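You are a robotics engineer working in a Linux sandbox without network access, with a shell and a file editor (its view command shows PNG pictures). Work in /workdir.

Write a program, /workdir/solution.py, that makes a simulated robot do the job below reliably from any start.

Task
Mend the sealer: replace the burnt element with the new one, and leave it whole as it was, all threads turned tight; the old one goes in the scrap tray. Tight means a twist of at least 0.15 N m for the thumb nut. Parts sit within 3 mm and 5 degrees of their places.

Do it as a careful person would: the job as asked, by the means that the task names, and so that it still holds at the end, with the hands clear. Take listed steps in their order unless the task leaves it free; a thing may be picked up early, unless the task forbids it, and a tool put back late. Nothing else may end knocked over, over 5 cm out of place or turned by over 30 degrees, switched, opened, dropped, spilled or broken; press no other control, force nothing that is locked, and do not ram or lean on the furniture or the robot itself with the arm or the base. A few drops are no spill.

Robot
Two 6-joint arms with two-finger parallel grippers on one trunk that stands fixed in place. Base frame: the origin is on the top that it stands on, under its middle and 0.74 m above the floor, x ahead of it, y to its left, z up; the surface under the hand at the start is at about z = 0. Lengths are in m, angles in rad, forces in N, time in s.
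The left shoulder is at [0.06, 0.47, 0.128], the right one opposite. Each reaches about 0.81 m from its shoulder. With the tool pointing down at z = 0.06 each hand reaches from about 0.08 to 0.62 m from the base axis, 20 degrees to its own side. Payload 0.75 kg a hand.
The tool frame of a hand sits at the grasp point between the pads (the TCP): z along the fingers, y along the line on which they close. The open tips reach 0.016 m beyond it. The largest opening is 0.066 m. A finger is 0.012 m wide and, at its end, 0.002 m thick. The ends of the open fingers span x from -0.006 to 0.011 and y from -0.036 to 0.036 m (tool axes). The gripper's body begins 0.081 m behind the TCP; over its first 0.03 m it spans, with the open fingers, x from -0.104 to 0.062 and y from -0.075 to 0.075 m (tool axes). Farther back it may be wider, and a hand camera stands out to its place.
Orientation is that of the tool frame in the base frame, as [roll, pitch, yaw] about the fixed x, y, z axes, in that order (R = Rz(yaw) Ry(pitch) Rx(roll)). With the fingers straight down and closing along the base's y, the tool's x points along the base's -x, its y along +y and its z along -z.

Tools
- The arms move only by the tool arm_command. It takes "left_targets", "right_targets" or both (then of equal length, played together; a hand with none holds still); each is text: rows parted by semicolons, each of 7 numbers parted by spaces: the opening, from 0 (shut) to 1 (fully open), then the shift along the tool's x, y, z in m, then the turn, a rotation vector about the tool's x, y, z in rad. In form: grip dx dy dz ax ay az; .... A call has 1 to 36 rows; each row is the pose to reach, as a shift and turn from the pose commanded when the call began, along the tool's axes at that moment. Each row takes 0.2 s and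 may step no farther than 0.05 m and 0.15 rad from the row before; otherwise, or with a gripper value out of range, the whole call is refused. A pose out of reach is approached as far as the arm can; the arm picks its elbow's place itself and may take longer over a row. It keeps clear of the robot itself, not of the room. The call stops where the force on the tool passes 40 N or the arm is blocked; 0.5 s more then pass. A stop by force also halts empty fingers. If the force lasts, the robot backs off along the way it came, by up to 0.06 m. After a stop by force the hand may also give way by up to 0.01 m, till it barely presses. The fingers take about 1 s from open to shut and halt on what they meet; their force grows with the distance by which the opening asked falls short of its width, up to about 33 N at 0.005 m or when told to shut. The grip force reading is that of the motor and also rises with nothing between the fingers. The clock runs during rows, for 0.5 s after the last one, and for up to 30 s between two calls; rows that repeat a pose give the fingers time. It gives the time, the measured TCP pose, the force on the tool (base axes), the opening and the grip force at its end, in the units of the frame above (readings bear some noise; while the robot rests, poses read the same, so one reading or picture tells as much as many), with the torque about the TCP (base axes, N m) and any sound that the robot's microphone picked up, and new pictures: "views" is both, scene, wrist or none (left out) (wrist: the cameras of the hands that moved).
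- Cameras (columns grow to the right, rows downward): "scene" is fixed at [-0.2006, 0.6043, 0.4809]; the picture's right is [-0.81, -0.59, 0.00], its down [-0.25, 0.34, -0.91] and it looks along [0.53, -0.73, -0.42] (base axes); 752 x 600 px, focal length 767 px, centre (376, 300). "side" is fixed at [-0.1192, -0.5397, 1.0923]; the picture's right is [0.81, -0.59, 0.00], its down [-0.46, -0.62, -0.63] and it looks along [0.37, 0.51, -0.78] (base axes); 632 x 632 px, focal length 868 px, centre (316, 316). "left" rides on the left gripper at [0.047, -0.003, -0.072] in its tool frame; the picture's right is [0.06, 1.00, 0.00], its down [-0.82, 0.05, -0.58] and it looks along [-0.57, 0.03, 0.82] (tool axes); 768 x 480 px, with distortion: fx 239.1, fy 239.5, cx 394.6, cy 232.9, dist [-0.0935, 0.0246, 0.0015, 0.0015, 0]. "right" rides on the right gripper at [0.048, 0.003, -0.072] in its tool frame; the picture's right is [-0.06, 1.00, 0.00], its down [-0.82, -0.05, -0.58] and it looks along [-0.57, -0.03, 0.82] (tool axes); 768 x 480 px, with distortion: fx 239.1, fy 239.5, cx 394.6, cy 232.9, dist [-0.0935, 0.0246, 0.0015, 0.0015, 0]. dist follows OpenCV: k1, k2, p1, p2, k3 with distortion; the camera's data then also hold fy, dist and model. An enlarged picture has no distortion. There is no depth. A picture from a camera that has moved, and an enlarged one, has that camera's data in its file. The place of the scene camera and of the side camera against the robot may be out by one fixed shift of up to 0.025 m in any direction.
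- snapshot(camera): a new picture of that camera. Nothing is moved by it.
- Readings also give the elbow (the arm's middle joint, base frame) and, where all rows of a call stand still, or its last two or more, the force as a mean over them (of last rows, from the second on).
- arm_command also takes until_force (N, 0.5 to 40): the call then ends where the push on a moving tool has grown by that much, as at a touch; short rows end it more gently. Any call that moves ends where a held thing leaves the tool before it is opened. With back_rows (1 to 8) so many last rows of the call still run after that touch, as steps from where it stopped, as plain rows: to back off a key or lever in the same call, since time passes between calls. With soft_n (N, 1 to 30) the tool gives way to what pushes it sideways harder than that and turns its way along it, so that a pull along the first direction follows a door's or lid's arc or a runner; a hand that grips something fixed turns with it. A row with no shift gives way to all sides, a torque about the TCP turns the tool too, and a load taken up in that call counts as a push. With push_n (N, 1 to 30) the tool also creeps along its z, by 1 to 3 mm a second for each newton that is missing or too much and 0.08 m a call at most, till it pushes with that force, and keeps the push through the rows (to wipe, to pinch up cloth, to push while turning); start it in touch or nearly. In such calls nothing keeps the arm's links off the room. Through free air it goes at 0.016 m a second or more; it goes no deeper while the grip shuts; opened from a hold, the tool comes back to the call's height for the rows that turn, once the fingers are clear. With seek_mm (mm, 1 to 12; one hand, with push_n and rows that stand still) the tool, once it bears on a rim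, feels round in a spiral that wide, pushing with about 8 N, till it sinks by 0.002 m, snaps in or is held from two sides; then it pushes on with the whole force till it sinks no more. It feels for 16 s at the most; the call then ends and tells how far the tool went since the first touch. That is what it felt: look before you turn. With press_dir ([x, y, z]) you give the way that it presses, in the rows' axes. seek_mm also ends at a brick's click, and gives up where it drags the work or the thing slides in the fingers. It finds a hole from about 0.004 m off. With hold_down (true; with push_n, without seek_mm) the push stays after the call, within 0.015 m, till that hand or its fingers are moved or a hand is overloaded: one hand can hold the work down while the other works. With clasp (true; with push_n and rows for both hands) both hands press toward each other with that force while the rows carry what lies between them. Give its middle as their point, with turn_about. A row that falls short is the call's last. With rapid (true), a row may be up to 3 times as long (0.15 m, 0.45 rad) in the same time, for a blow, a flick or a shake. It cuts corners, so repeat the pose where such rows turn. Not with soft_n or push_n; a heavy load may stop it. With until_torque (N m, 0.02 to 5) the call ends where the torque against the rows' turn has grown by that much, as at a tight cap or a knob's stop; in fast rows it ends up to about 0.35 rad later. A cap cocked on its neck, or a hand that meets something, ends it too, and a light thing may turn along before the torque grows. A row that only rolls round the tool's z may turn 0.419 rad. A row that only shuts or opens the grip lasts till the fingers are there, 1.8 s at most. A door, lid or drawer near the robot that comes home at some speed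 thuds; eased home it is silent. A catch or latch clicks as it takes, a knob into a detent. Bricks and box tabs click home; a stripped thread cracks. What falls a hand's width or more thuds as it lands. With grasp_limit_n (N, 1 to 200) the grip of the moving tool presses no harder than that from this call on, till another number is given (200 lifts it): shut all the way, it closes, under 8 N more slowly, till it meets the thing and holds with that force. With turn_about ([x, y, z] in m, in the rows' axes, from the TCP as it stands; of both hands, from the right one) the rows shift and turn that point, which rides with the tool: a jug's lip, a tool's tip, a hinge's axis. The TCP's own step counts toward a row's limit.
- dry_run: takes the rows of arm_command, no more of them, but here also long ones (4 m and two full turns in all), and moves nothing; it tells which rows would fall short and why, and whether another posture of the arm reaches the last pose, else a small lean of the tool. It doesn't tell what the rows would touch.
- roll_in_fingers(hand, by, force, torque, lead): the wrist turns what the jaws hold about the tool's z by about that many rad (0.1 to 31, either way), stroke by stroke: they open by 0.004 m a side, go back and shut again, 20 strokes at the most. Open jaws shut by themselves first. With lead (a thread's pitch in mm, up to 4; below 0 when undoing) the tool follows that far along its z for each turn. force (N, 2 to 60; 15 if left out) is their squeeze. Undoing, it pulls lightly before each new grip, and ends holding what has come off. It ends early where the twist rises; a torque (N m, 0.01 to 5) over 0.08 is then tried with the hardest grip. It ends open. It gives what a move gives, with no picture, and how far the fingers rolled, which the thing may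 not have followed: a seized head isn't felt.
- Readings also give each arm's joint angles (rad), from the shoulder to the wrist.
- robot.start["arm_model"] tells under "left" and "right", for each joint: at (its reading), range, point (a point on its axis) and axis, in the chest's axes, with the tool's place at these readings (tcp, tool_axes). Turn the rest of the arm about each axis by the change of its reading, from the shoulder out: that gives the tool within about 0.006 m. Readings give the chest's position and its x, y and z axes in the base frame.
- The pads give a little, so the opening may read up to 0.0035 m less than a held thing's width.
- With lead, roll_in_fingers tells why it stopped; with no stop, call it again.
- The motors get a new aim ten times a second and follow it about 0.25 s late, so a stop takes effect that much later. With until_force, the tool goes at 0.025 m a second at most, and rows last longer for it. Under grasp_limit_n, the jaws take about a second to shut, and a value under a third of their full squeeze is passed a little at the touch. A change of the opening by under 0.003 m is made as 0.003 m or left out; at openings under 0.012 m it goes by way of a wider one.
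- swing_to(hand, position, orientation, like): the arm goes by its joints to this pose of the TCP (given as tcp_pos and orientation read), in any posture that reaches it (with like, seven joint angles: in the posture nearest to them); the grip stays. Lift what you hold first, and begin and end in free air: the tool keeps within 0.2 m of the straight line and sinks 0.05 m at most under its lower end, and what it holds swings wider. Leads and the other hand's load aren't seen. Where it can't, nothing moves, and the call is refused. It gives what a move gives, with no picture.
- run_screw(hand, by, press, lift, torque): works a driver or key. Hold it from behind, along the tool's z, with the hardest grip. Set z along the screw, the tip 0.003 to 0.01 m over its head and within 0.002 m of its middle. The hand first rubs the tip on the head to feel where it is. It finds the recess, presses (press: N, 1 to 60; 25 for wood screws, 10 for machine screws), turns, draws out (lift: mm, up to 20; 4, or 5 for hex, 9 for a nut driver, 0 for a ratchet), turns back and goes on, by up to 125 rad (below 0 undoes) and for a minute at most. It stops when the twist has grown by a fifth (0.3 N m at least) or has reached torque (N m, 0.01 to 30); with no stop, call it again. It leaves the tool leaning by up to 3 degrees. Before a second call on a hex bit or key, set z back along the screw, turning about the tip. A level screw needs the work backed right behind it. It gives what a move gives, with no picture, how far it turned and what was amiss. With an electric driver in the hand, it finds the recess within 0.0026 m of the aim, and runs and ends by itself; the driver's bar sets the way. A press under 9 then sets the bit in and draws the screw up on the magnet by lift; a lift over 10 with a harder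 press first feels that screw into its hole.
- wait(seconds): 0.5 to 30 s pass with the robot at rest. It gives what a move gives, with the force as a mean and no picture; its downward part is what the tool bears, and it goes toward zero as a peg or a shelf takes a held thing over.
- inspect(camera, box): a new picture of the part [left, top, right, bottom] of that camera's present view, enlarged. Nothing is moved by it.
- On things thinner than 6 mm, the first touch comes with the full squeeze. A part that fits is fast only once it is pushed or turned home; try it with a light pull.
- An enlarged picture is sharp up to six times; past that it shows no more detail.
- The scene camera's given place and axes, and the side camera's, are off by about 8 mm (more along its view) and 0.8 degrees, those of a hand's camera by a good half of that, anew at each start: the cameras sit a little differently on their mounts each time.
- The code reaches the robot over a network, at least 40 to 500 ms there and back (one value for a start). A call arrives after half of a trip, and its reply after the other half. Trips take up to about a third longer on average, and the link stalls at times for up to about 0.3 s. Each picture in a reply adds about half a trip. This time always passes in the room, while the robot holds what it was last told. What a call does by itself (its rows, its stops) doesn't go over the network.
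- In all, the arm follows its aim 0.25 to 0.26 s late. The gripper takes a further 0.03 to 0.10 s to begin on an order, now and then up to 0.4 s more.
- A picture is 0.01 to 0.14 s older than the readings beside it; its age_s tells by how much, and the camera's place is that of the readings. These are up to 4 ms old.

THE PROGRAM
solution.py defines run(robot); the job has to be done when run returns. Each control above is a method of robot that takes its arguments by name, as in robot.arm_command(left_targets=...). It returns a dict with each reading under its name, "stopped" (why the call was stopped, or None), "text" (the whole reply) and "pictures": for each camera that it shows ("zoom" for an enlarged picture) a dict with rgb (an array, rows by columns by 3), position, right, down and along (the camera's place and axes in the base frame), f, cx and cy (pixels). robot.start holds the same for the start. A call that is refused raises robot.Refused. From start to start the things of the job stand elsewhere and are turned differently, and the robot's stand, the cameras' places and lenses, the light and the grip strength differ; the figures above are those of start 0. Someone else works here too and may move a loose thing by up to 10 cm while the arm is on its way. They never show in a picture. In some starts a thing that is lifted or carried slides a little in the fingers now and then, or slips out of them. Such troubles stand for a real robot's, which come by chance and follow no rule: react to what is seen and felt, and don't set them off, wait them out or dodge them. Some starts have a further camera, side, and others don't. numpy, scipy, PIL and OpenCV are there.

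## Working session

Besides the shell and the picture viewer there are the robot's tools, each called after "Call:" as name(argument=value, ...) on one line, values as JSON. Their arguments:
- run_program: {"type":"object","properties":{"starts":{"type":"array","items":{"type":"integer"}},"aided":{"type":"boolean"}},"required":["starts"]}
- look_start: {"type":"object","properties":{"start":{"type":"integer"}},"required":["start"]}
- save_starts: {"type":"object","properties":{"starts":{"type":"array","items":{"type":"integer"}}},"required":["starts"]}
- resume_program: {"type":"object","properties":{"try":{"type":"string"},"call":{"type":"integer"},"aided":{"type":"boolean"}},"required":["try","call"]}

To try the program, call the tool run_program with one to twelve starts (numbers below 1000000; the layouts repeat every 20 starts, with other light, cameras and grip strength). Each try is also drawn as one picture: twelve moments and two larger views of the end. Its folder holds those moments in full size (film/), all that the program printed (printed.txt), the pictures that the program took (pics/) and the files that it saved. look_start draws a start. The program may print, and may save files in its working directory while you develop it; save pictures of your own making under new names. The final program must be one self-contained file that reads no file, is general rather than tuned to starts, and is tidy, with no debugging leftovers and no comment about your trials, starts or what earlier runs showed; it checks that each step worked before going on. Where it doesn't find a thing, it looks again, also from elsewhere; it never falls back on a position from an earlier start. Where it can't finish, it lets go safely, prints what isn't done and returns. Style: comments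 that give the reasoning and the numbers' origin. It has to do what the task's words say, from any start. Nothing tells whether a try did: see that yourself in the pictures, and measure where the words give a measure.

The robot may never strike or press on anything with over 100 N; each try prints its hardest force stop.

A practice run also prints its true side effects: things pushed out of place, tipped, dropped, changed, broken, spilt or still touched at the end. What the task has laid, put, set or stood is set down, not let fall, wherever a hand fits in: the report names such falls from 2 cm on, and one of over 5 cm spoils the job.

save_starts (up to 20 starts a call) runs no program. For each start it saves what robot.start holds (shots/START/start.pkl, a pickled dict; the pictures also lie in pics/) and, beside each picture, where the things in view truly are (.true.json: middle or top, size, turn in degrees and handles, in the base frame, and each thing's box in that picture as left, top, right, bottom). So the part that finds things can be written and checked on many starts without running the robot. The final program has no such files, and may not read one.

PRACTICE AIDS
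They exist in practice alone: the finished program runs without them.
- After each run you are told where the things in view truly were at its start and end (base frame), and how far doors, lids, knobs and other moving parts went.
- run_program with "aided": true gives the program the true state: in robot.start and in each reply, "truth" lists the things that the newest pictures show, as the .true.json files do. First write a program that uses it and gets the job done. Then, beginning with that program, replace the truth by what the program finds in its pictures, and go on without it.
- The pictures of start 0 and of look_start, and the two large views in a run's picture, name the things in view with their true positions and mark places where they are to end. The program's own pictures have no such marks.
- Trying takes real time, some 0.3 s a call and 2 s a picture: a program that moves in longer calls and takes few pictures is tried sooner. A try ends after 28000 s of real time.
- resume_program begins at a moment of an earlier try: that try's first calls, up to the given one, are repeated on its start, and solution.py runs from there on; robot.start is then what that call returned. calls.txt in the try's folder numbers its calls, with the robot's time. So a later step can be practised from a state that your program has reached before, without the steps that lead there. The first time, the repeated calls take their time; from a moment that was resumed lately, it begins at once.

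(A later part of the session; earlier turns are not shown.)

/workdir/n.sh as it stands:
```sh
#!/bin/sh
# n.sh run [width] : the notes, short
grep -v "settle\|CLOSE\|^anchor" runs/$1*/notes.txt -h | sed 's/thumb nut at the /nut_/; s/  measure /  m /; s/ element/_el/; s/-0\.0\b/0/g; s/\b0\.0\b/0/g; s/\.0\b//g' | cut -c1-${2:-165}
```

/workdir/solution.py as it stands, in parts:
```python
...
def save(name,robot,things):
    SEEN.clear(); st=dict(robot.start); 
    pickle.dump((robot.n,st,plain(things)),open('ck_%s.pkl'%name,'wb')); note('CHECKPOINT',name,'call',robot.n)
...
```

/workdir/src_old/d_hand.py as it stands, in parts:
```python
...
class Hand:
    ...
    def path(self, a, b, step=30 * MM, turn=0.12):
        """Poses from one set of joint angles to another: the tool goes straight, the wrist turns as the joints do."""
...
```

Call:
resume_program(try="069_start249", call=246, aided=true)

```text
start 249: the program ran to its end; ended at 517 s after 46 calls; force stops 0; side effects: none; picture: runs/070_start249/film.png
truly, at the start (base frame, m): new element middle [0.372, -0.149, 0.021], turned -84.0 degrees; element cover middle [0.228, -0.065, 0.067], turned -90.0 degrees; thumb nut middle [0.213, 0.005, 0.07], turned -90.0 degrees; thumb nut middle [0.213, -0.135, 0.07], turned -90.0 degrees; burnt element middle [0.247, -0.065, 0.069], turned -90.0 degrees; scrap top [0.277, 0.175, 0.004], turned -90.0 degrees; spare sealer arm middle [0.247, -0.35, 0.25], turned to 125.0 degrees (shut 0.0, open 125.0); spare sealer middle [0.241, -0.09, 0.056], turned -90.0 degrees; leaflet middle [0.531, -0.06, 0.133], turned -94.0 degrees; scrap tray middle [0.277, 0.175, 0.013], turned -90.0 degrees; element rest middle [0.372, -0.149, 0.008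], turned -84.0 degrees; refill bottle middle [0.362, 0.465, 0.07], turned -121.0 degrees; bottle cap middle [0.187, 0.405, 0.011], turned 90.0 degrees
truly, at the end (base frame, m): new element middle [0.247, -0.065, 0.069], turned -90.0 degrees; element cover middle [0.227, -0.066, 0.067], turned -90.0 degrees; thumb nut middle [0.079, -0.205, 0.009], turned -71.0 degrees; thumb nut middle [0.13, -0.203, 0.009], turned -70.0 degrees; burnt element middle [0.277, 0.166, 0.009], turned 0.0 degrees; scrap top [0.277, 0.167, 0.004], turned -90.0 degrees; spare sealer middle [0.241, -0.09, 0.056], turned -90.0 degrees; element rest middle [0.372, -0.149, 0.008], turned -84.0 degrees; bottle cap middle [0.187, 0.405, 0.011], turned 90.0 degrees; scrap tray middle [0.277, 0.167, 0.013], turned -90.0 degrees; leaflet middle [0.531, -0.06, 0.133], turned -94.0 degrees; refill bottle middle [0.277, 0.465, 0.07], turned -168.0 degrees; bottle cap middle [0.187, 0.465, 0.011], turned 90.0 degrees; spare sealer arm middle [0.247, -0.35, 0.25], turned to 125.0 degrees (shut 0.0, open 125.0); refill bottle middle [0.362, 0.465, 0.07], turned -121.0 degrees; bottle cap middle [0.187, 0.525, 0.011], turned 90.0 degrees
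truly, parts that move: spare sealer arm turns from 0 (shut) to 125 (open) degrees: 125 at the start, 125 to 125 on the way, 125 at the end
laid TRUE [-156.0 -1.0] top 19 yaw 0 tilt 0
on
```

```bash
cd /workdir; ./n.sh 070_start249 170 | grep -v "^look" | head -50; python final.py && md5sum solution.py && rm -rf src_070 && cp -r src src_070 && cp solution.py solution_070.py && diff solution_066.py solution.py
```

```text
grasp right 1 [20] [0] 0 [10.4 10.4]
  m cover 0.93 164 [-124.5 -0.5 18.9][0 0 -0.1]  moved [0.2 -0.3 0.1]  TRUE [-143 0] top 19 yaw 0 tilt 0
  m cover 0.95 159 [-124.2 -0.6 19][0 0.1 -0.1]  moved [0.3 -0.2 0.1]  TRUE [-143 0] top 19 yaw 0 tilt 0
  m cover 0.95 156 [-124 -0.8 19][0 0.1 -0.1]  moved [0.2 -0.2 0]  TRUE [-143 0] top 19 yaw 0 tilt 0
  grasp off by [-0.9 0 0.1][0.1 -0.6 -0.1]
  gap [24.1]
  m cover 0.96 121 [-123.4 -2.7 46][-1 0.2 -0.2]  moved [0.1 0.2 0] held [0.1 0.2 0][-0.5 0 0] TRUE [-142 -3] top 48 yaw 0 tilt 1
spot [-137 0 19][0 0 0] [-2.2] trunk [-249.6 66.8 -0.6][-0.2 -0.1 -0.1]
  m cover 0.95 120 [-136.9 -0.6 126.6][-0.6 0 -0.1]  moved [0 0.1 0] held [0.1 0.3 -0.1][-0.5 0 0] TRUE [-156 -1] top 127 yaw 0 tilt 1
  m cover 0.96 121 [-137.5 -1.4 48.8][-0.1 -0.2 -0.1]  moved [0 -0.1 0] held [0.1 0.2 0][-0.5 0 0] TRUE [-156 -1] top 49 yaw 0 tilt 0
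  set down [0.1 -1.8 -0.2][-0.4 -0.1 0] [-0.8 -1.9 11.6]
  m cover 0.95 190 [-137.3 -1.1 18.8][0.1 0 -0.1]  moved [-0.4 0.3 -0.3]  TRUE [-156 -1] top 19 yaw 0 tilt 0
grasp right 1 [20] [-12] 12 [-7.5 4.5]
  m cover 0.97 176 [-136.6 -1.7 19.3][-0.2 0.1 0.1]  moved [0.5 -0.5 0.7]  TRUE [-156 -1] top 19 yaw 0 tilt 0
  m cover 0.99 173 [-136.7 -1.8 19.3][-0.1 0.1 0.3]  moved [-0.3 0 0.2]  TRUE [-156 -1] top 19 yaw 0 tilt 0
  m cover 1.00 167 [-136.8 -2.1 19][0 0.1 0.1]  moved [0 -0.3 -0.3]  TRUE [-156 -1] top 19 yaw 0 tilt 0
  grasp off by [0.6 -0.8 0][0.3 -0.3 0.1]
  gap [24.1]
  m cover 0.94 120 [-133.8 -3.7 49.1][-0.1 11.6 -0.3]  moved [0.6 0.8 1.9] held [0.2 0.8 2][-0.2 -0.2 -0.4] TRUE [-154 -3] top 60 yaw 0 tilt 12
  m cover 0.98 125 [-0.6 -1.4 132.2][-0.3 0.2 -0.1]  moved [0 0 0] held [0.2 0.8 2][-0.2 -0.1 -0.4] TRUE [-19 -1] top 133 yaw 0 tilt 0
  m cover 1.00 127 [-0.7 -0.8 97.1][0.8 -0.2 0]  moved [0 -0.1 0.1] held [0.1 0.7 2.1][0 -0.1 -0.4] TRUE [-19 0] top 98 yaw 0 tilt 1
  m cover 1.00 127 [0.1 0.4 96.6][1 -0.4 0]  moved [0 0 -0.1] held [0.1 0.7 2][-0.1 -0.1 -0.4] TRUE [-19 1] top 98 yaw 0 tilt 1
  aim [-0.1 0 -0.3][0.3 0 0] hover [5.6]
  m cover 0.96 122 [-0.5 -1 77.2][-0.1 0.6 0]  moved [0 -0.2 0.4] held [0.1 0.5 2.4][1 -0.3 -0.4] TRUE [-20 -1] top 78 yaw 0 tilt 1
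  mounted [0.7] [-2.2 -4.9  4.1]
  m cover 0.92 151 [-0.5 -1.2 76.7][0 0 -0.1]  moved [0.4 -0.4 0.3]  TRUE [-20 -1] top 77 yaw 0 tilt 0
  seated [1.3 -0.3]
undefined set()
unused {'run'}
unused attrs set()
1976 lines; over 120: 0 max 120
ba4fcd82b0b58eb08d93f96b5437061f  solution.py
695a696,699
>     def base(self):
>         return small(self.state[12:18]) @ self.from_base
> 
>     @property
705c709
<         wanted = inv(small(self.state[12:18]) @ self.from_base) @ goal
---
>         wanted = inv(self.base) @ goal
811c815
<         self.from_base = inv(sealer) @ small(self.state[12:18]) @ self.from_base
---
>         self.from_base = inv(sealer) @ self.base
973a978
>     leeway = np.zeros((1, 3))  # by what it may be laid off a spot on the table
1163c1168
<     aside = flat([-0.135, 0, 19 * MM])
---
>     aside, leeway = flat([-0.135, 0, 19 * MM]), np.outer([0, 5, 10, 15], X) * MM
1168c1173,1174
<         return {Way(1, 20 * MM): 0}
---
>         """Where it lies by the trunk, a lean that raises the flange gives the gripper's housing 15 mm more room."""
>         return {Way(1, 20 * MM, -lean * DEG): lean for lean in (0, 12)[:1 if self.seated else 2]}
1174c1180
<     holes = np.zeros((1, 3))
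---
>     holes, leeway = np.zeros((1, 3)), np.array([0 * X, 8 * X, 16 * X, -15 * Y, -30 * Y]) * MM
1371a1378
>             self.trunk.pose = hand.base
1691a1699,1704
>         def merit(shift):
>             """If the sealer stands near the robot, the strip between the two is hardly wider than the gripper."""
>             room = self.room(hand, part.tool_for(pose(shift) @ goal()), part)
>             return min(room, 7 * MM) - 0.05 * np.linalg.norm(shift)
> 
>         spot = pose(max(part.leeway, key=merit)) @ spot
1832c1845
<                 self.working, self.trunk.pose = self.left, inv(found)
---
>                 self.working = self.left
```

Call:
run_program(starts=[309,317,323,346,370,392,415,438,459,462])

```text
start 309: the program ran to its end; ended at 1030 s after 657 calls; force stops 0; side effects: none; picture: runs/071_start309/film.png
truly, at the start (base frame, m): new element middle [0.372, -0.149, 0.021], turned -84.0 degrees; element cover middle [0.228, -0.065, 0.067], turned -90.0 degrees; thumb nut middle [0.213, 0.005, 0.07], turned -90.0 degrees; thumb nut middle [0.213, -0.135, 0.07], turned -90.0 degrees; burnt element middle [0.247, -0.065, 0.069], turned -90.0 degrees; scrap top [0.277, 0.175, 0.004], turned -90.0 degrees; spare sealer arm middle [0.247, -0.35, 0.25], turned to 125.0 degrees (shut 0.0, open 125.0); scrap tray middle [0.277, 0.175, 0.013], turned -90.0 degrees; leaflet middle [0.531, -0.06, 0.133], turned -94.0 degrees; spare sealer middle [0.241, -0.09, 0.056], turned -90.0 degrees; element rest middle [0.372, -0.149, 0.008], turned -84.0 degrees; refill bottle middle [0.362, 0.465, 0.07], turned -121.0 degrees; bottle cap middle [0.187, 0.405, 0.011], turned 90.0 degrees; refill bottle middle [0.277, 0.465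, 0.07], turned -168.0 degrees
truly, at the end (base frame, m): new element middle [0.246, -0.066, 0.069], turned -89.0 degrees; element cover middle [0.228, -0.064, 0.067], turned -90.0 degrees; thumb nut middle [0.212, 0.005, 0.07], turned -132.0 degrees; thumb nut middle [0.212, -0.135, 0.07], turned 144.0 degrees; burnt element middle [0.276, 0.175, 0.009], turned 0.0 degrees; scrap top [0.277, 0.175, 0.004], turned -90.0 degrees; spare sealer arm middle [0.248, -0.35, 0.25], turned to 125.0 degrees (shut 0.0, open 125.0); spare sealer middle [0.24, -0.09, 0.056], turned -90.0 degrees; bottle cap middle [0.187, 0.405, 0.011], turned 90.0 degrees; scrap tray middle [0.277, 0.175, 0.013], turned -90.0 degrees; refill bottle middle [0.277, 0.465, 0.07], turned -168.0 degrees; bottle cap middle [0.187, 0.465, 0.011], turned 90.0 degrees; element rest middle [0.372, -0.149, 0.008], turned -84.0 degrees; bottle cap middle [0.187, 0.525, 0.011], turned 90.0 degrees; refill bottle middle [0.362, 0.465, 0.07], turned -121.0 degrees; refill bottle middle [0.277, 0.55, 0.07], turned 98.0 degrees
truly, parts that move: spare sealer arm turns from 0 (shut) to 125 (open) degrees: 125 at the start, 125 to 125 on the way, 125 at the end
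The sealer is mended.

start 317: the program ran to its end; ended at 807 s after 489 calls; force stops 0; side effects: none; picture: runs/071_start317/film.png
truly, at the start (base frame, m): new element middle [0.336, -0.011, 0.021], turned -86.0 degrees; element cover middle [0.228, -0.065, 0.067], turned -90.0 degrees; thumb nut middle [0.213, 0.005, 0.07], turned -90.0 degrees; thumb nut middle [0.213, -0.135, 0.07], turned -90.0 degrees; burnt element middle [0.247, -0.065, 0.069], turned -90.0 degrees; scrap top [0.277, 0.175, 0.004], turned -90.0 degrees; spare sealer arm middle [0.247, -0.35, 0.25], turned to 125.0 degrees (shut 0.0, open 125.0); spare sealer middle [0.241, -0.09, 0.056], turned -90.0 degrees; element rest middle [0.336, -0.011, 0.008], turned -86.0 degrees; leaflet middle [0.528, -0.137, 0.133], turned -85.0 degrees; scrap tray middle [0.277, 0.175, 0.013], turned -90.0 degrees; refill bottle middle [0.362, 0.465, 0.07], turned -121.0 degrees; bottle cap middle [0.187, 0.405, 0.011], turned 90.0 degrees; refill bottle middle [0.277, 0.465, 0.07], turned -168.0 degrees
truly, at the end (base frame, m): new element middle [0.247, -0.065, 0.069], turned -90.0 degrees; element cover middle [0.229, -0.064, 0.067], turned -90.0 degrees; thumb nut middle [0.213, 0.005, 0.07], turned 17.0 degrees; thumb nut middle [0.213, -0.135, 0.07], turned -144.0 degrees; burnt element middle [0.275, 0.176, 0.009], turned 0.0 degrees; scrap top [0.277, 0.175, 0.004], turned -90.0 degrees; spare sealer arm middle [0.247, -0.35, 0.25], turned to 125.0 degrees (shut 0.0, open 125.0); spare sealer middle [0.241, -0.09, 0.056], turned -90.0 degrees; bottle cap middle [0.187, 0.405, 0.011], turned 90.0 degrees; scrap tray middle [0.277, 0.175, 0.013], turned -90.0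 degrees; refill bottle middle [0.277, 0.465, 0.07], turned -168.0 degrees; bottle cap middle [0.187, 0.465, 0.011], turned 90.0 degrees; refill bottle middle [0.362, 0.465, 0.07], turned -121.0 degrees; bottle cap middle [0.187, 0.525, 0.011], turned 90.0 degrees; refill bottle middle [0.277, 0.55, 0.07], turned 98.0 degrees; element rest middle [0.337, -0.011, 0.008], turned -86.0 degrees
truly, parts that move: spare sealer arm turns from 0 (shut) to 125 (open) degrees: 125 at the start, 125 to 125 on the way, 125 at the end
The sealer is mended.

start 323: the program ran to its end; ended at 789 s after 503 calls; force stops 0; side effects: none; picture: runs/071_start323/film.png
truly, at the start (base frame, m): new element middle [0.408, -0.016, 0.021], turned -95.0 degrees; element cover middle [0.278, -0.065, 0.067], turned -90.0 degrees; thumb nut middle [0.263, 0.005, 0.07], turned -90.0 degrees; thumb nut middle [0.263, -0.135, 0.07], turned -90.0 degrees; burnt element middle [0.297, -0.065, 0.069], turned -90.0 degrees; scrap top [0.327, 0.175, 0.004], turned -90.0 degrees; spare sealer arm middle [0.297, -0.35, 0.25], turned to 125.0 degrees (shut 0.0, open 125.0); spare sealer middle [0.291, -0.09, 0.056], turned -90.0 degrees; scrap tray middle [0.327, 0.175, 0.013], turned -90.0 degrees; element rest middle [0.408, -0.016, 0.008], turned -95.0 degrees; leaflet middle [0.587, -0.172, 0.133], turned -89.0 degrees; bottle cap middle [0.237, 0.405, 0.011], turned 90.0 degrees; refill bottle middle [0.327, 0.465, 0.07], turned -168.0 degrees; refill bottle middle [0.412, 0.465, 0.07], turned -121.0 degrees; bottle cap middle [0.237, 0.465, 0.011], turned 90.0 degrees
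truly, at the end (base frame, m): new element middle [0.296, -0.064, 0.069], turned -90.0 degrees; element cover middle [0.278, -0.064, 0.067], turned -90.0 degrees; thumb nut middle [0.262, 0.005, 0.07], turned -57.0 degrees; thumb nut middle [0.263, -0.135, 0.07], turned -127.0 degrees; burnt element middle [0.329, 0.177, 0.009], turned 0.0 degrees; scrap top [0.327, 0.175, 0.004], turned -90.0 degrees; spare sealer arm middle [0.298, -0.35, 0.25], turned to 125.0 degrees (shut 0.0, open 125.0); spare sealer middle [0.29, -0.09, 0.056], turned -90.0 degrees; bottle cap middle [0.237, 0.405, 0.011], turned 90.0 degrees; scrap tray middle [0.327, 0.175, 0.013], turned -90.0 degrees; refill bottle middle [0.327, 0.465, 0.07], turned -168.0 degrees; bottle cap middle [0.237, 0.465, 0.011], turned 90.0 degrees; bottle cap middle [0.237, 0.525, 0.011], turned 90.0 degrees; refill bottle middle [0.412, 0.465, 0.07], turned -121.0 degrees; refill bottle middle [0.327, 0.55, 0.07], turned 98.0 degrees; element rest middle [0.408, -0.016, 0.008], turned -95.0 degrees
truly, parts that move: spare sealer arm turns from 0 (shut) to 125 (open) degrees: 125 at the start, 125 to 125 on the way, 125 at the end
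The sealer is mended.

start 346: the program ran to its end; ended at 972 s after 552 calls; force stops 0; side effects: none; picture: runs/071_start346/film.png
truly, at the start (base frame, m): new element middle [0.412, -0.147, 0.021], turned -112.0 degrees; element cover middle [0.278, -0.065, 0.067], turned -90.0 degrees; thumb nut middle [0.263, 0.005, 0.07], turned -90.0 degrees; thumb nut middle [0.263, -0.135, 0.07], turned -90.0 degrees; burnt element middle [0.297, -0.065, 0.069], turned -90.0 degrees; scrap top [0.327, 0.175, 0.004], turned -90.0 degrees; spare sealer arm middle [0.297, -0.35, 0.25], turned to 125.0 degrees (shut 0.0, open 125.0); scrap tray middle [0.327, 0.175, 0.013], turned -90.0 degrees; spare sealer middle [0.291, -0.09, 0.056], turned -90.0 degrees; element rest middle [0.412, -0.147, 0.008], turned -112.0 degrees; leaflet middle [0.642, -0.185, 0.133], turned -87.0 degrees; bottle cap middle [0.237, 0.405, 0.011], turned 90.0 degrees; refill bottle middle [0.327, 0.465, 0.07], turned -168.0 degrees; refill bottle middle [0.412, 0.465, 0.07], turned -121.0 degrees; bottle cap middle [0.237, 0.465, 0.011], turned 90.0 degrees
truly, at the end (base frame, m): new element middle [0.296, -0.065, 0.069], turned -90.0 degrees; element cover middle [0.279, -0.064, 0.067], turned -90.0 degrees; thumb nut middle [0.262, 0.005, 0.07], turned -35.0 degrees; thumb nut middle [0.263, -0.135, 0.07], turned -143.0 degrees; burnt element middle [0.327, 0.17, 0.009], turned 2.0 degrees; scrap top [0.327, 0.17, 0.004], turned -88.0 degrees; spare sealer arm middle [0.297, -0.35, 0.25], turned to 125.0 degrees (shut 0.0, open 125.0); spare sealer middle [0.291, -0.09, 0.056], turned -90.0 degrees; bottle cap middle [0.237, 0.405, 0.011], turned 90.0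 degrees; scrap tray middle [0.327, 0.17, 0.013], turned -88.0 degrees; refill bottle middle [0.327, 0.465, 0.07], turned -168.0 degrees; bottle cap middle [0.237, 0.465, 0.011], turned 90.0 degrees; element rest middle [0.412, -0.147, 0.008], turned -112.0 degrees; bottle cap middle [0.237, 0.525, 0.011], turned 90.0 degrees; refill bottle middle [0.412, 0.465, 0.07], turned -121.0 degrees; refill bottle middle [0.327, 0.55, 0.07], turned 98.0 degrees
truly, parts that move: spare sealer arm turns from 0 (shut) to 125 (open) degrees: 125 at the start, 125 to 125 on the way, 125 at the end
Could not screw the thumb nut at the front back on: the thumb nut at the front is not where it was.
The sealer is mended.

start 370: the program ran to its end; ended at 887 s after 537 calls; force stops 0; side effects: none; picture: runs/071_start370/film.png
truly, at the start (base frame, m): new element middle [0.423, -0.024, 0.021], turned -77.0 degrees; element cover middle [0.278, -0.065, 0.067], turned -90.0 degrees; thumb nut middle [0.263, 0.005, 0.07], turned -90.0 degrees; thumb nut middle [0.263, -0.135, 0.07], turned -90.0 degrees; burnt element middle [0.297, -0.065, 0.069], turned -90.0 degrees; scrap top [0.327, 0.175, 0.004], turned -90.0 degrees; spare sealer arm middle [0.297, -0.35, 0.25], turned to 125.0 degrees (shut 0.0, open 125.0); spare sealer middle [0.291, -0.09, 0.056], turned -90.0 degrees; scrap tray middle [0.327, 0.175, 0.013], turned -90.0 degrees; element rest middle [0.423, -0.024, 0.008], turned -77.0 degrees; leaflet middle [0.577, -0.009, 0.133], turned -90.0 degrees; bottle cap middle [0.237, 0.405, 0.011], turned 90.0 degrees; refill bottle middle [0.327, 0.465, 0.07], turned -168.0 degrees; refill bottle middle [0.412, 0.465, 0.07], turned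 -121.0 degrees; bottle cap middle [0.237, 0.465, 0.011], turned 90.0 degrees
truly, at the end (base frame, m): new element middle [0.295, -0.065, 0.069], turned -90.0 degrees; element cover middle [0.277, -0.067, 0.067], turned -90.0 degrees; thumb nut middle [0.26, 0.004, 0.07], turned 143.0 degrees; thumb nut middle [0.262, -0.136, 0.07], turned -146.0 degrees; burnt element middle [0.327, 0.168, 0.009], turned 0.0 degrees; scrap top [0.327, 0.167, 0.004], turned -90.0 degrees; spare sealer arm middle [0.298, -0.35, 0.25], turned to 125.0 degrees (shut 0.0, open 125.0); spare sealer middle [0.289, -0.09, 0.056], turned -89.0 degrees; bottle cap middle [0.237, 0.405, 0.011], turned 90.0 degrees; scrap tray middle [0.327, 0.167, 0.013], turned -90.0 degrees; refill bottle middle [0.327, 0.465, 0.07], turned -168.0 degrees; bottle cap middle [0.237, 0.465, 0.011], turned 90.0 degrees; bottle cap middle [0.237, 0.525, 0.011], turned 90.0 degrees; refill bottle middle [0.412, 0.465, 0.07], turned -121.0 degrees; refill bottle middle [0.327, 0.55, 0.07], turned 98.0 degrees; element rest middle [0.423, -0.024, 0.008], turned -77.0 degrees
truly, parts that move: spare sealer arm turns from 0 (shut) to 125 (open) degrees: 125 at the start, 125 to 125 on the way, 125 at the end
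Could not screw the thumb nut at the front back on: the right hand was stopped in row 3 (right hand): the held thing left the tool; the commanded pose is now the measured one.
The sealer is mended.

start 392: the program ran to its end; ended at 970 s after 495 calls; force stops 0; side effects: none; picture: runs/071_start392/film.png
truly, at the start (base frame, m): new element middle [0.408, -0.089, 0.021], turned -95.0 degrees; element cover middle [0.278, -0.065, 0.067], turned -90.0 degrees; thumb nut middle [0.263, 0.005, 0.07], turned -90.0 degrees; thumb nut middle [0.263, -0.135, 0.07], turned -90.0 degrees; scrap top [0.327, 0.175, 0.004], turned -90.0 degrees; spare sealer arm middle [0.297, -0.35, 0.25], turned to 125.0 degrees (shut 0.0, open 125.0); scrap tray middle [0.327, 0.175, 0.013], turned -90.0 degrees; spare sealer middle [0.291, -0.09, 0.056], turned -90.0 degrees; element rest middle [0.408, -0.089, 0.008], turned -95.0 degrees; leaflet middle [0.573, -0.22, 0.133], turned -90.0 degrees; bottle cap middle [0.237, 0.405, 0.011], turned 90.0 degrees; refill bottle middle [0.327, 0.465, 0.07], turned -168.0 degrees; refill bottle middle [0.412, 0.465, 0.07], turned -121.0 degrees
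truly, at the end (base frame, m): new element middle [0.295, -0.066, 0.069], turned -89.0 degrees; element cover middle [0.277, -0.065, 0.067], turned -90.0 degrees; thumb nut middle [0.261, 0.004, 0.07], turned -123.0 degrees; thumb nut middle [0.262, -0.136, 0.07], turned -146.0 degrees; burnt element middle [0.328, 0.168, 0.009], turned 0.0 degrees; scrap top [0.327, 0.167, 0.004], turned -89.0 degrees; spare sealer arm middle [0.298, -0.35, 0.25], turned to 125.0 degrees (shut 0.0, open 125.0); spare sealer middle [0.29, -0.09, 0.056], turned -89.0 degrees; bottle cap middle [0.237, 0.405, 0.011], turned 90.0 degrees; scrap tray middle [0.327, 0.167, 0.013], turned -89.0 degrees; bottle cap middle [0.237, 0.465, 0.011], turned 90.0 degrees; refill bottle middle [0.327, 0.465, 0.07], turned -168.0 degrees; element rest middle [0.408, -0.089, 0.008], turned -95.0 degrees; bottle cap middle [0.237, 0.525, 0.011], turned 90.0 degrees; refill bottle middle [0.412, 0.465, 0.07], turned -121.0 degrees; refill bottle middle [0.327, 0.55, 0.07], turned 98.0 degrees
truly, parts that move: spare sealer arm turns from 0 (shut) to 125 (open) degrees: 125 at the start, 125 to 125 on the way, 125 at the end
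Could not put the cover back: the cover is not where it was.
The sealer is mended.

start 415: the program ran to its end; ended at 832 s after 533 calls; force stops 0; side effects: none; picture: runs/071_start415/film.png
truly, at the start (base frame, m): new element middle [0.458, -0.044, 0.021], turned -91.0 degrees; element cover middle [0.278, -0.065, 0.067], turned -90.0 degrees; thumb nut middle [0.263, 0.005, 0.07], turned -90.0 degrees; thumb nut middle [0.263, -0.135, 0.07], turned -90.0 degrees; burnt element middle [0.297, -0.065, 0.069], turned -90.0 degrees; scrap top [0.327, 0.175, 0.004], turned -90.0 degrees; spare sealer arm middle [0.297, -0.35, 0.25], turned to 125.0 degrees (shut 0.0, open 125.0); spare sealer middle [0.291, -0.09, 0.056], turned -90.0 degrees; scrap tray middle [0.327, 0.175, 0.013], turned -90.0 degrees; element rest middle [0.458, -0.044, 0.008], turned -91.0 degrees; leaflet middle [0.624, -0.223, 0.133], turned -90.0 degrees; bottle cap middle [0.237, 0.405, 0.011], turned 90.0 degrees; refill bottle middle [0.327, 0.465, 0.07], turned -168.0 degrees; refill bottle middle [0.412, 0.465, 0.07], turned -121.0 degrees; bottle cap middle [0.237, 0.465, 0.011], turned 90.0 degrees
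truly, at the end (base frame, m): new element middle [0.296, -0.066, 0.069], turned -90.0 degrees; element cover middle [0.279, -0.064, 0.067], turned -90.0 degrees; thumb nut middle [0.263, 0.005, 0.07], turned 44.0 degrees; thumb nut middle [0.263, -0.135, 0.07], turned -145.0 degrees; burnt element middle [0.329, 0.17, 0.009], turned 1.0 degrees; scrap top [0.327, 0.168, 0.004], turned -89.0 degrees; spare sealer arm middle [0.297, -0.35, 0.25], turned to 125.0 degrees (shut 0.0, open 125.0); spare sealer middle [0.291, -0.09, 0.056], turned -90.0 degrees; bottle cap middle [0.237, 0.405, 0.011], turned 90.0 degrees; scrap tray middle [0.327, 0.168, 0.013], turned -89.0 degrees; refill bottle middle [0.327, 0.465, 0.07], turned -168.0 degrees; bottle cap middle [0.237, 0.465, 0.011], turned 90.0 degrees; bottle cap middle [0.237, 0.525, 0.011], turned 90.0 degrees; refill bottle middle [0.412, 0.465, 0.07], turned -121.0 degrees; refill bottle middle [0.327, 0.55, 0.07], turned 98.0 degrees; bottle cap middle [0.237, 0.585, 0.011], turned 90.0 degrees
truly, parts that move: spare sealer arm turns from 0 (shut) to 125 (open) degrees: 125 at the start, 125 to 125 on the way, 125 at the end
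Could not screw the thumb nut at the front back on: the right hand was stopped in row 3 (right hand): the held thing left the tool; the commanded pose is now the measured one.
The sealer is mended.

start 438: the program ran to its end; ended at 898 s after 529 calls; force stops 0; side effects: none; picture: runs/071_start438/film.png
truly, at the start (base frame, m): new element middle [0.439, -0.163, 0.021], turned -117.0 degrees; element cover middle [0.278, -0.065, 0.067], turned -90.0 degrees; thumb nut middle [0.263, 0.005, 0.07], turned -90.0 degrees; thumb nut middle [0.263, -0.135, 0.07], turned -90.0 degrees; burnt element middle [0.297, -0.065, 0.069], turned -90.0 degrees; scrap top [0.327, 0.175, 0.004], turned -90.0 degrees; spare sealer arm middle [0.297, -0.35, 0.25], turned to 125.0 degrees (shut 0.0, open 125.0); spare sealer middle [0.291, -0.09, 0.056], turned -90.0 degrees; scrap tray middle [0.327, 0.175, 0.013], turned -90.0 degrees; element rest middle [0.439, -0.163, 0.008], turned -117.0 degrees; leaflet middle [0.63, -0.029, 0.133], turned -86.0 degrees; bottle cap middle [0.237, 0.405, 0.011], turned 90.0 degrees; refill bottle middle [0.327, 0.465, 0.07], turned -168.0 degrees
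truly, at the end (base frame, m): new element middle [0.296, -0.065, 0.069], turned -89.0 degrees; element cover middle [0.278, -0.064, 0.067], turned -89.0 degrees; thumb nut middle [0.261, 0.004, 0.07], turned -28.0 degrees; thumb nut middle [0.262, -0.136, 0.07], turned -164.0 degrees; burnt element middle [0.329, 0.17, 0.009], turned 2.0 degrees; scrap top [0.327, 0.169, 0.004], turned -88.0 degrees; spare sealer arm middle [0.298, -0.35, 0.25], turned to 125.0 degrees (shut 0.0, open 125.0); spare sealer middle [0.29, -0.09, 0.056], turned -89.0 degrees; bottle cap middle [0.237, 0.405, 0.011], turned 90.0 degrees; scrap tray middle [0.327, 0.169, 0.013], turned -88.0 degrees; bottle cap middle [0.237, 0.465, 0.011], turned 90.0 degrees; refill bottle middle [0.327, 0.465, 0.07], turned -168.0 degrees; element rest middle [0.439, -0.163, 0.008], turned -117.0 degrees; bottle cap middle [0.237, 0.525, 0.011], turned 90.0 degrees; refill bottle middle [0.412, 0.465, 0.07], turned -121.0 degrees; refill bottle middle [0.327, 0.55, 0.07], turned 98.0 degrees
truly, parts that move: spare sealer arm turns from 0 (shut) to 125 (open) degrees: 125 at the start, 125 to 125 on the way, 125 at the end
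The sealer is mended.

start 459: the program ran to its end; ended at 1529 s after 780 calls; force stops 0; side effects: none; picture: runs/071_start459/film.png
truly, at the start (base frame, m): new element middle [0.396, -0.136, 0.021], turned -76.0 degrees; element cover middle [0.278, -0.065, 0.067], turned -90.0 degrees; thumb nut middle [0.263, 0.005, 0.07], turned -90.0 degrees; thumb nut middle [0.263, -0.135, 0.07], turned -90.0 degrees; scrap top [0.327, 0.175, 0.004], turned -90.0 degrees; spare sealer arm middle [0.297, -0.35, 0.25], turned to 124.9 degrees (shut 0.0, open 125.0); scrap tray middle [0.327, 0.175, 0.013], turned -90.0 degrees; spare sealer middle [0.291, -0.09, 0.056], turned -90.0 degrees; element rest middle [0.396, -0.136, 0.008], turned -76.0 degrees; leaflet middle [0.589, -0.226, 0.133], turned -89.0 degrees; bottle cap middle [0.237, 0.405, 0.011], turned 90.0 degrees; refill bottle middle [0.327, 0.465, 0.07], turned -168.0 degrees; refill bottle middle [0.412, 0.465, 0.07], turned -121.0 degrees
truly, at the end (base frame, m): new element middle [0.295, -0.066, 0.069], turned -90.0 degrees; element cover middle [0.278, -0.064, 0.067], turned -90.0 degrees; thumb nut middle [0.262, 0.005, 0.07], turned -35.0 degrees; thumb nut middle [0.262, -0.135, 0.07], turned 60.0 degrees; burnt element middle [0.327, 0.176, 0.009], turned 0.0 degrees; scrap top [0.327, 0.175, 0.004], turned -90.0 degrees; spare sealer arm middle [0.298, -0.35, 0.25], turned to 125.0 degrees (shut 0.0, open 125.0); spare sealer middle [0.29, -0.09, 0.056], turned -90.0 degrees; bottle cap middle [0.237, 0.405, 0.011], turned 90.0 degrees; scrap tray middle [0.327, 0.175, 0.013], turned -90.0 degrees; refill bottle middle [0.327, 0.465, 0.07], turned -168.0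 degrees; bottle cap middle [0.237, 0.465, 0.011], turned 90.0 degrees; element rest middle [0.397, -0.136, 0.008], turned -76.0 degrees; bottle cap middle [0.237, 0.525, 0.011], turned 90.0 degrees; refill bottle middle [0.412, 0.465, 0.07], turned -121.0 degrees; refill bottle middle [0.327, 0.55, 0.07], turned 98.0 degrees
truly, parts that move: spare sealer arm turns from 0 (shut) to 125 (open) degrees: 124.9 at the start, 124.9 to 125 on the way, 125 at the end
Could not get the hands ready: the left camera does not show its fingertips.
Could not get the hands ready: the sealer cannot be seen.
Could not take off the thumb nut at the hinge: the right hand was stopped in row 5 (right hand): the held thing left the tool; the commanded pose is now the measured one.
Could not take off the thumb nut at the hinge: no hand has room to take the thumb nut at the hinge.
Could not take off the thumb nut at the hinge: the fingers missed the thumb nut at the hinge.
Could not take off the thumb nut at the hinge: the right hand cannot reach where it has to go.
Could not take off the thumb nut at the hinge: the thumb nut at the hinge is not where it was.
Could not take off the thumb nut at the hinge: the thumb nut at the hinge is not where it was.
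Could not screw the thumb nut at the hinge back on: the thumb nut at the hinge is not where it was.
The sealer is mended.

start 462: the program ran to its end; ended at 908 s after 540 calls; force stops 0; side effects: none; picture: runs/071_start462/film.png
truly, at the start (base frame, m): new element middle [0.41, -0.1, 0.021], turned -89.0 degrees; element cover middle [0.278, -0.065, 0.067], turned -90.0 degrees; thumb nut middle [0.263, 0.005, 0.07], turned -90.0 degrees; thumb nut middle [0.263, -0.135, 0.07], turned -90.0 degrees; burnt element middle [0.297, -0.065, 0.069], turned -90.0 degrees; scrap top [0.327, 0.175, 0.004], turned -90.0 degrees; spare sealer arm middle [0.297, -0.35, 0.25], turned to 125.0 degrees (shut 0.0, open 125.0); spare sealer middle [0.291, -0.09, 0.056], turned -90.0 degrees; scrap tray middle [0.327, 0.175, 0.013], turned -90.0 degrees; element rest middle [0.41, -0.1, 0.008], turned -89.0 degrees; leaflet middle [0.567, -0.13, 0.133], turned -88.0 degrees; bottle cap middle [0.237, 0.405, 0.011], turned 90.0 degrees; refill bottle middle [0.327, 0.465, 0.07], turned -168.0 degrees; refill bottle middle [0.412, 0.465, 0.07], turned -121.0 degrees
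truly, at the end (base frame, m): new element middle [0.296, -0.065, 0.069], turned -90.0 degrees; element cover middle [0.278, -0.064, 0.067], turned -90.0 degrees; thumb nut middle [0.262, 0.005, 0.07], turned 5.0 degrees; thumb nut middle [0.262, -0.135, 0.07], turned -122.0 degrees; burnt element middle [0.329, 0.176, 0.009], turned 0.0 degrees; scrap top [0.327, 0.175, 0.004], turned -90.0 degrees; spare sealer arm middle [0.298, -0.35, 0.25], turned to 125.0 degrees (shut 0.0, open 125.0); spare sealer middle [0.29, -0.09, 0.056], turned -90.0 degrees; bottle cap middle [0.237, 0.405, 0.011], turned 90.0 degrees; scrap tray middle [0.327, 0.175, 0.013], turned -90.0 degrees; refill bottle middle [0.327, 0.465, 0.07], turned -168.0 degrees; bottle cap middle [0.237, 0.465, 0.011], turned 90.0 degrees; element rest middle [0.41, -0.1, 0.008], turned -89.0 degrees; bottle cap middle [0.237, 0.525, 0.011], turned 90.0 degrees; refill bottle middle [0.412, 0.465, 0.07], turned -121.0 degrees; refill bottle middle [0.327, 0.55, 0.07], turned 98.0 degrees
truly, parts that move: spare sealer arm turns from 0 (shut) to 125 (open) degrees: 125 at the start, 125 to 125 on the way, 125 at the end
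Could not put in the new element: the right hand was stopped in row 3 (right hand): the held thing left the tool; the commanded pose is now the measured one.
The sealer is mended.
```

```bash
cd /workdir && md5sum solution.py runs/071_start459/solution.py && python - <<'E'
from PIL import Image,ImageDraw
import glob
fs=sorted(glob.glob('runs/071_start*'))
W,H=420,336
m=Image.new('RGB',(W*4,H*3))
for i,f in enumerate(fs):
    im=Image.open(sorted(glob.glob(f+'/film/*.png'))[-1]).convert('RGB'); w,h=im.size
    im=im.crop((70,0,570,400)).resize((W,H)); ImageDraw.Draw(im).text((4,4),f[-3:],fill=(255,0,0)); m.paste(im,(i%4*W,i//4*H))
m.save('my/ends.png')
E
grep -nE "open\(|pickle|truth|DEV|note\(|start [0-9]|trial|earlier run" solution.py | head; sed -n 1,32p solution.py; grep -h -i "thud\|crack" runs/071_start*/calls.txt | head
```

```text
ba4fcd82b0b58eb08d93f96b5437061f  solution.py
ba4fcd82b0b58eb08d93f96b5437061f  runs/071_start459/solution.py
"""Mend the sealer: thumb nuts and cover off, the burnt element into the scrap tray, the new element onto
its pins, the cover back, and the nuts tight again.

The holes leave about a millimetre of play, while the arms' readings are off by up to a centimetre. So the
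hands steer by their own cameras: the edges of the sealer and of each part are fitted to every picture, and
all poses are kept in the sealer's frame. Each step ends by looking at what it did, and can be begun again
from wherever a slipped or moved part has left things.
"""

import itertools
from collections import namedtuple
from functools import partial

import cv2
import numpy as np
from scipy.ndimage import gaussian_filter1d
from scipy.spatial import ConvexHull
from scipy.spatial.transform import Rotation

MM = 0.001
DEG = np.pi / 180
X, Y, Z = np.eye(3)


class Setback(Exception):
    """A step did not work; it may when it is tried again."""


# ---------------------------------------------------------------------------------------------
# Poses (4 x 4 matrices)
# ---------------------------------------------------------------------------------------------
```

View /workdir/runs/071_start459/film.png

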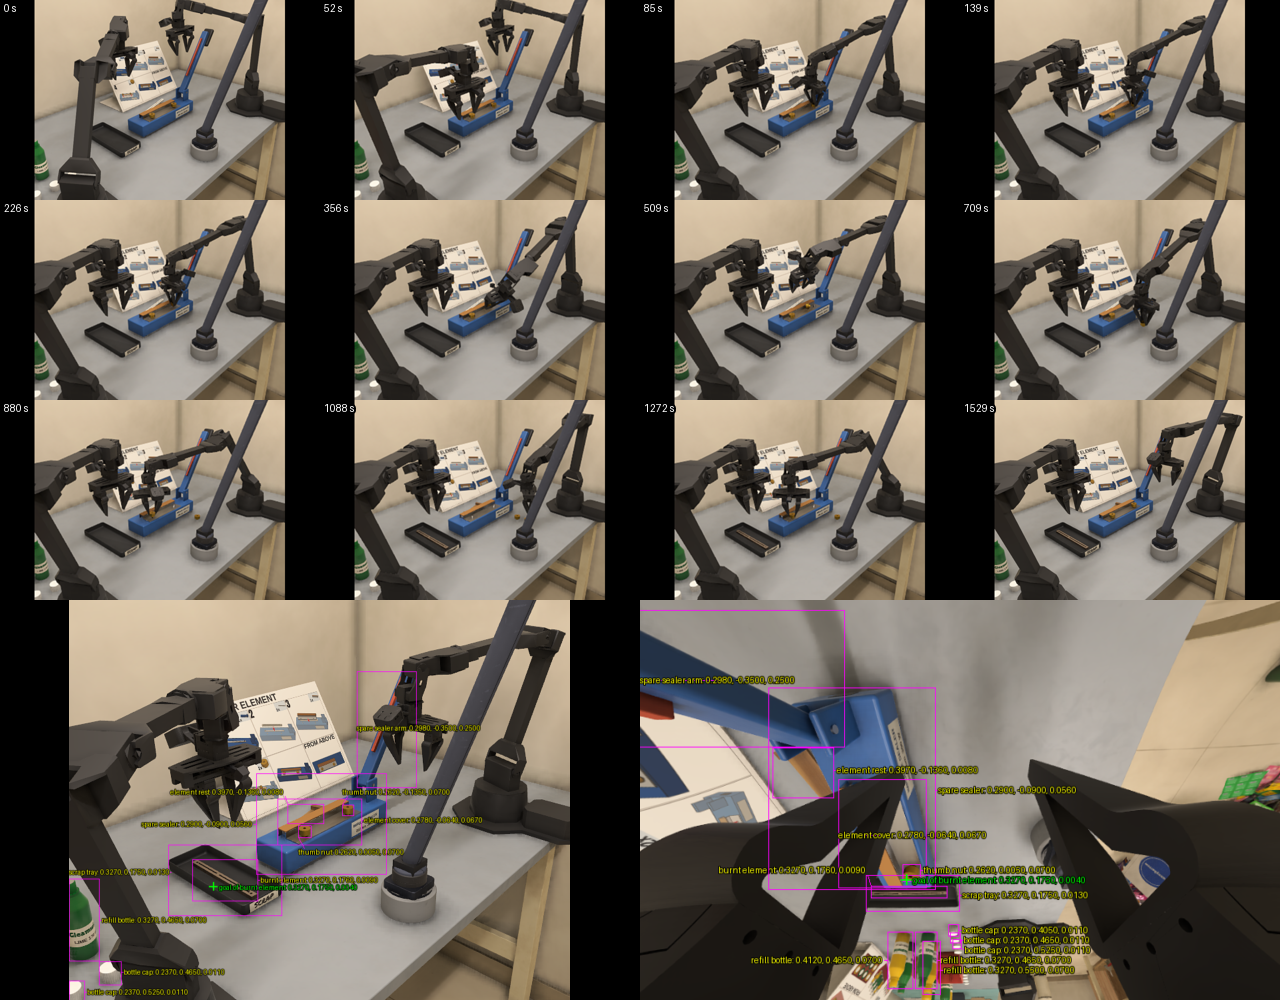

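View /workdir/my/ends.png

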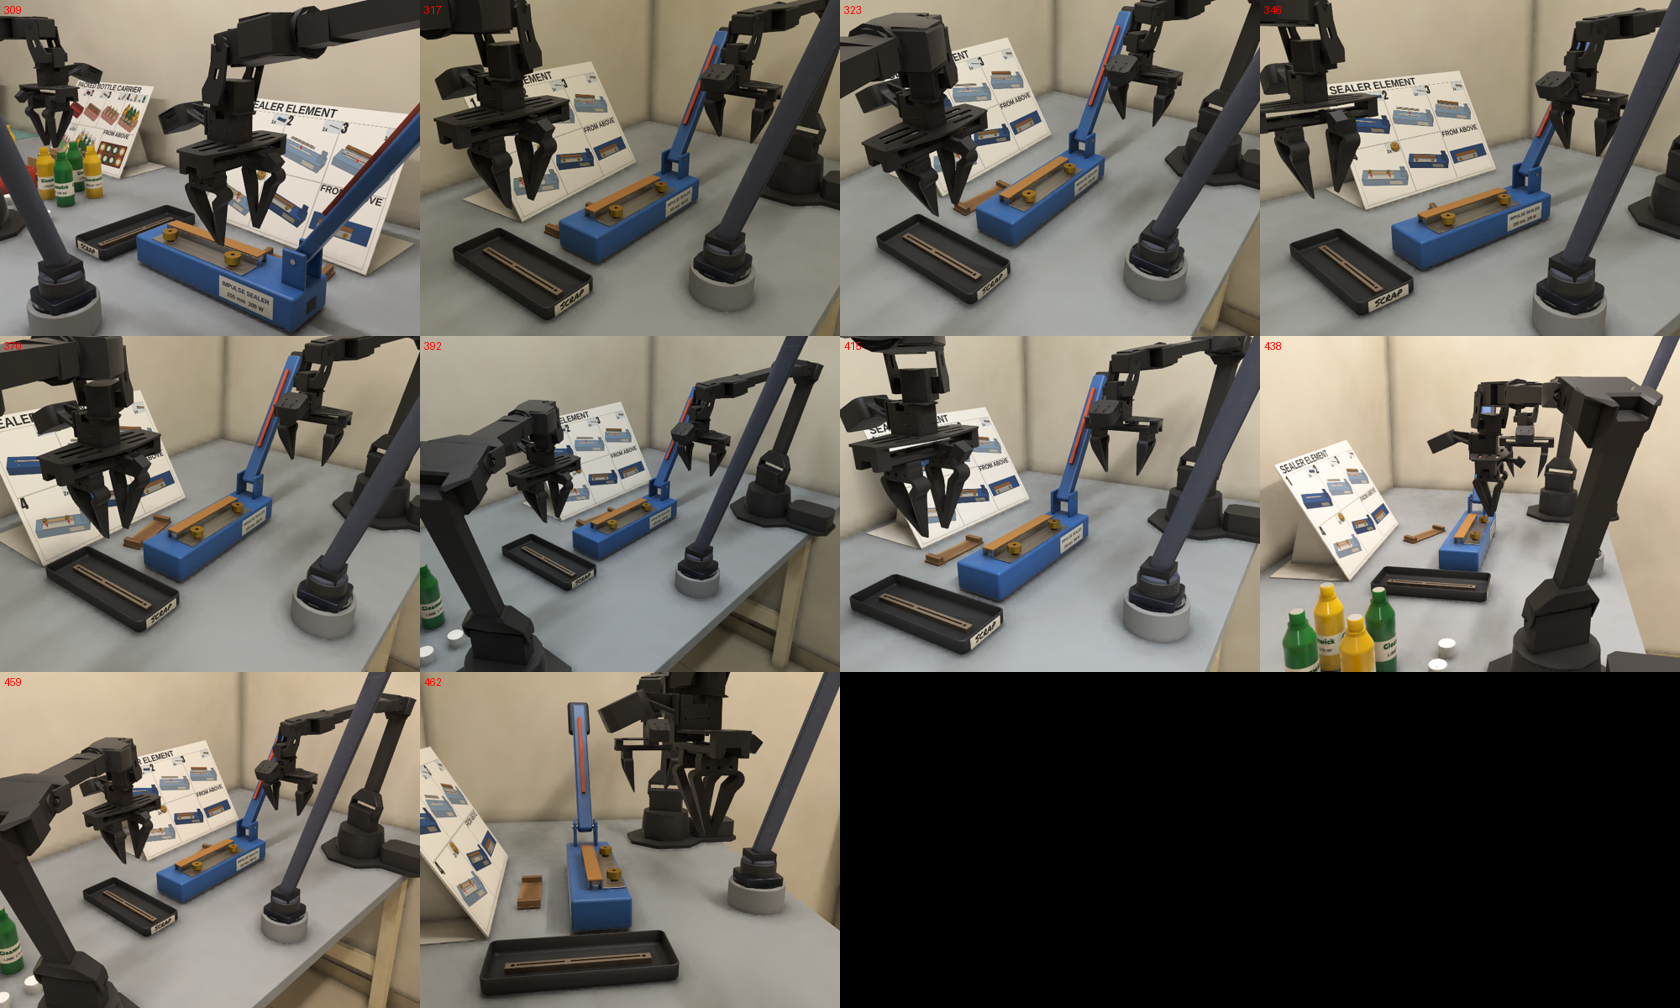

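```bash
cd /workdir && head -40 runs/071_start459/calls.txt | cut -c1-60 | paste - - - - ; ls runs/071_start459/pics | grep png | head -24 | tr '\n' ' '; python - <<'E'
from PIL import Image,ImageDraw
import glob,os
fs=[f for f in sorted(glob.glob('runs/071_start459/pics/*.png')) if not any(k in f for k in('scene','side'))][:16]
W,H=400,250
m=Image.new('RGB',(W*4,H*4))
for i,f in enumerate(fs):
    im=Image.open(f).convert('RGB').resize((W,H)); ImageDraw.Draw(im).text((4,4),os.path.basename(f),fill=(255,0,0)); m.paste(im,(i%4*W,i//4*H))
m.save('my/m.png')
E
sed -n 52,70p src/c_shapes.py
```

```text
1 2.3 s swing_to	2 5.1 s arm_command	3 5.4 s inspect	4 6.9 s arm_command
5 7.2 s inspect	6 11.2 s arm_command	7 11.4 s inspect	8 13.4 s wait
9 17.2 s arm_command	10 17.4 s snapshot	11 19.9 s arm_command	12 20.2 s snapshot
13 24.4 s arm_command	14 24.7 s snapshot	15 29.1 s arm_command	16 29.4 s snapshot
17 31.6 s wait	18 33.6 s arm_command	19 33.9 s snapshot	20 36.3 s arm_command
21 36.5 s snapshot	22 40.8 s arm_command	23 41.1 s snapshot	24 45.5 s arm_command
25 45.7 s snapshot	26 46.5 s snapshot	27 49.7 s arm_command	28 50.0 s inspect
29 51.5 s arm_command	30 51.8 s inspect	31 55.7 s arm_command	32 56.0 s inspect
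33 57.2 s swing_to	34 59.8 s arm_command	35 60.0 s inspect	36 64.0 s arm_command
37 66.0 s arm_command	38 66.2 s snapshot	39 67.0 s snapshot	40 67.5 s snapshot
000_left.png 000_right.png 000_scene.png 000_side.png 004_zoom.png 006_zoom.png 009_zoom.png 013_left.png 015_left.png 018_left.png 020_left.png 024_left.png 026_left.png 029_left.png 031_left.png 032_left.png 035_zoom.png 038_zoom.png 040_zoom.png 044_zoom.png 048_right.png 049_right.png 050_right.png 053_right.png def finger_hulls(gap):
    return [(hull + gap / 2 * Y) * [1, side, 1] for hull in FINGER_HULLS for side in (-1, 1)]


def finger_edges(gap):
    edges = Edges()
    for side in (-1, 1):
        mirror = np.array([1, side, 1])
        front, back, outer = TIP_CORNERS + gap / 2 * Y
        for a, b, outward in ((front, back, [0, -1, 0.3]),
                              (outer, outer + np.array([4.87, 11.43, -25]) * MM, [0.3, 1, 0.3]),
                              (back, back + np.array([-8.88, 2.49, -25]) * MM, [-0.3, -1, 0])):
            edges.line(a * mirror, b * mirror, outward * mirror, dark, 0.7 * MM)
    return edges


def sealer_edges(eye):
    """The blue body, the steel rail under the element, and the studs."""
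    edges = Edges()
```

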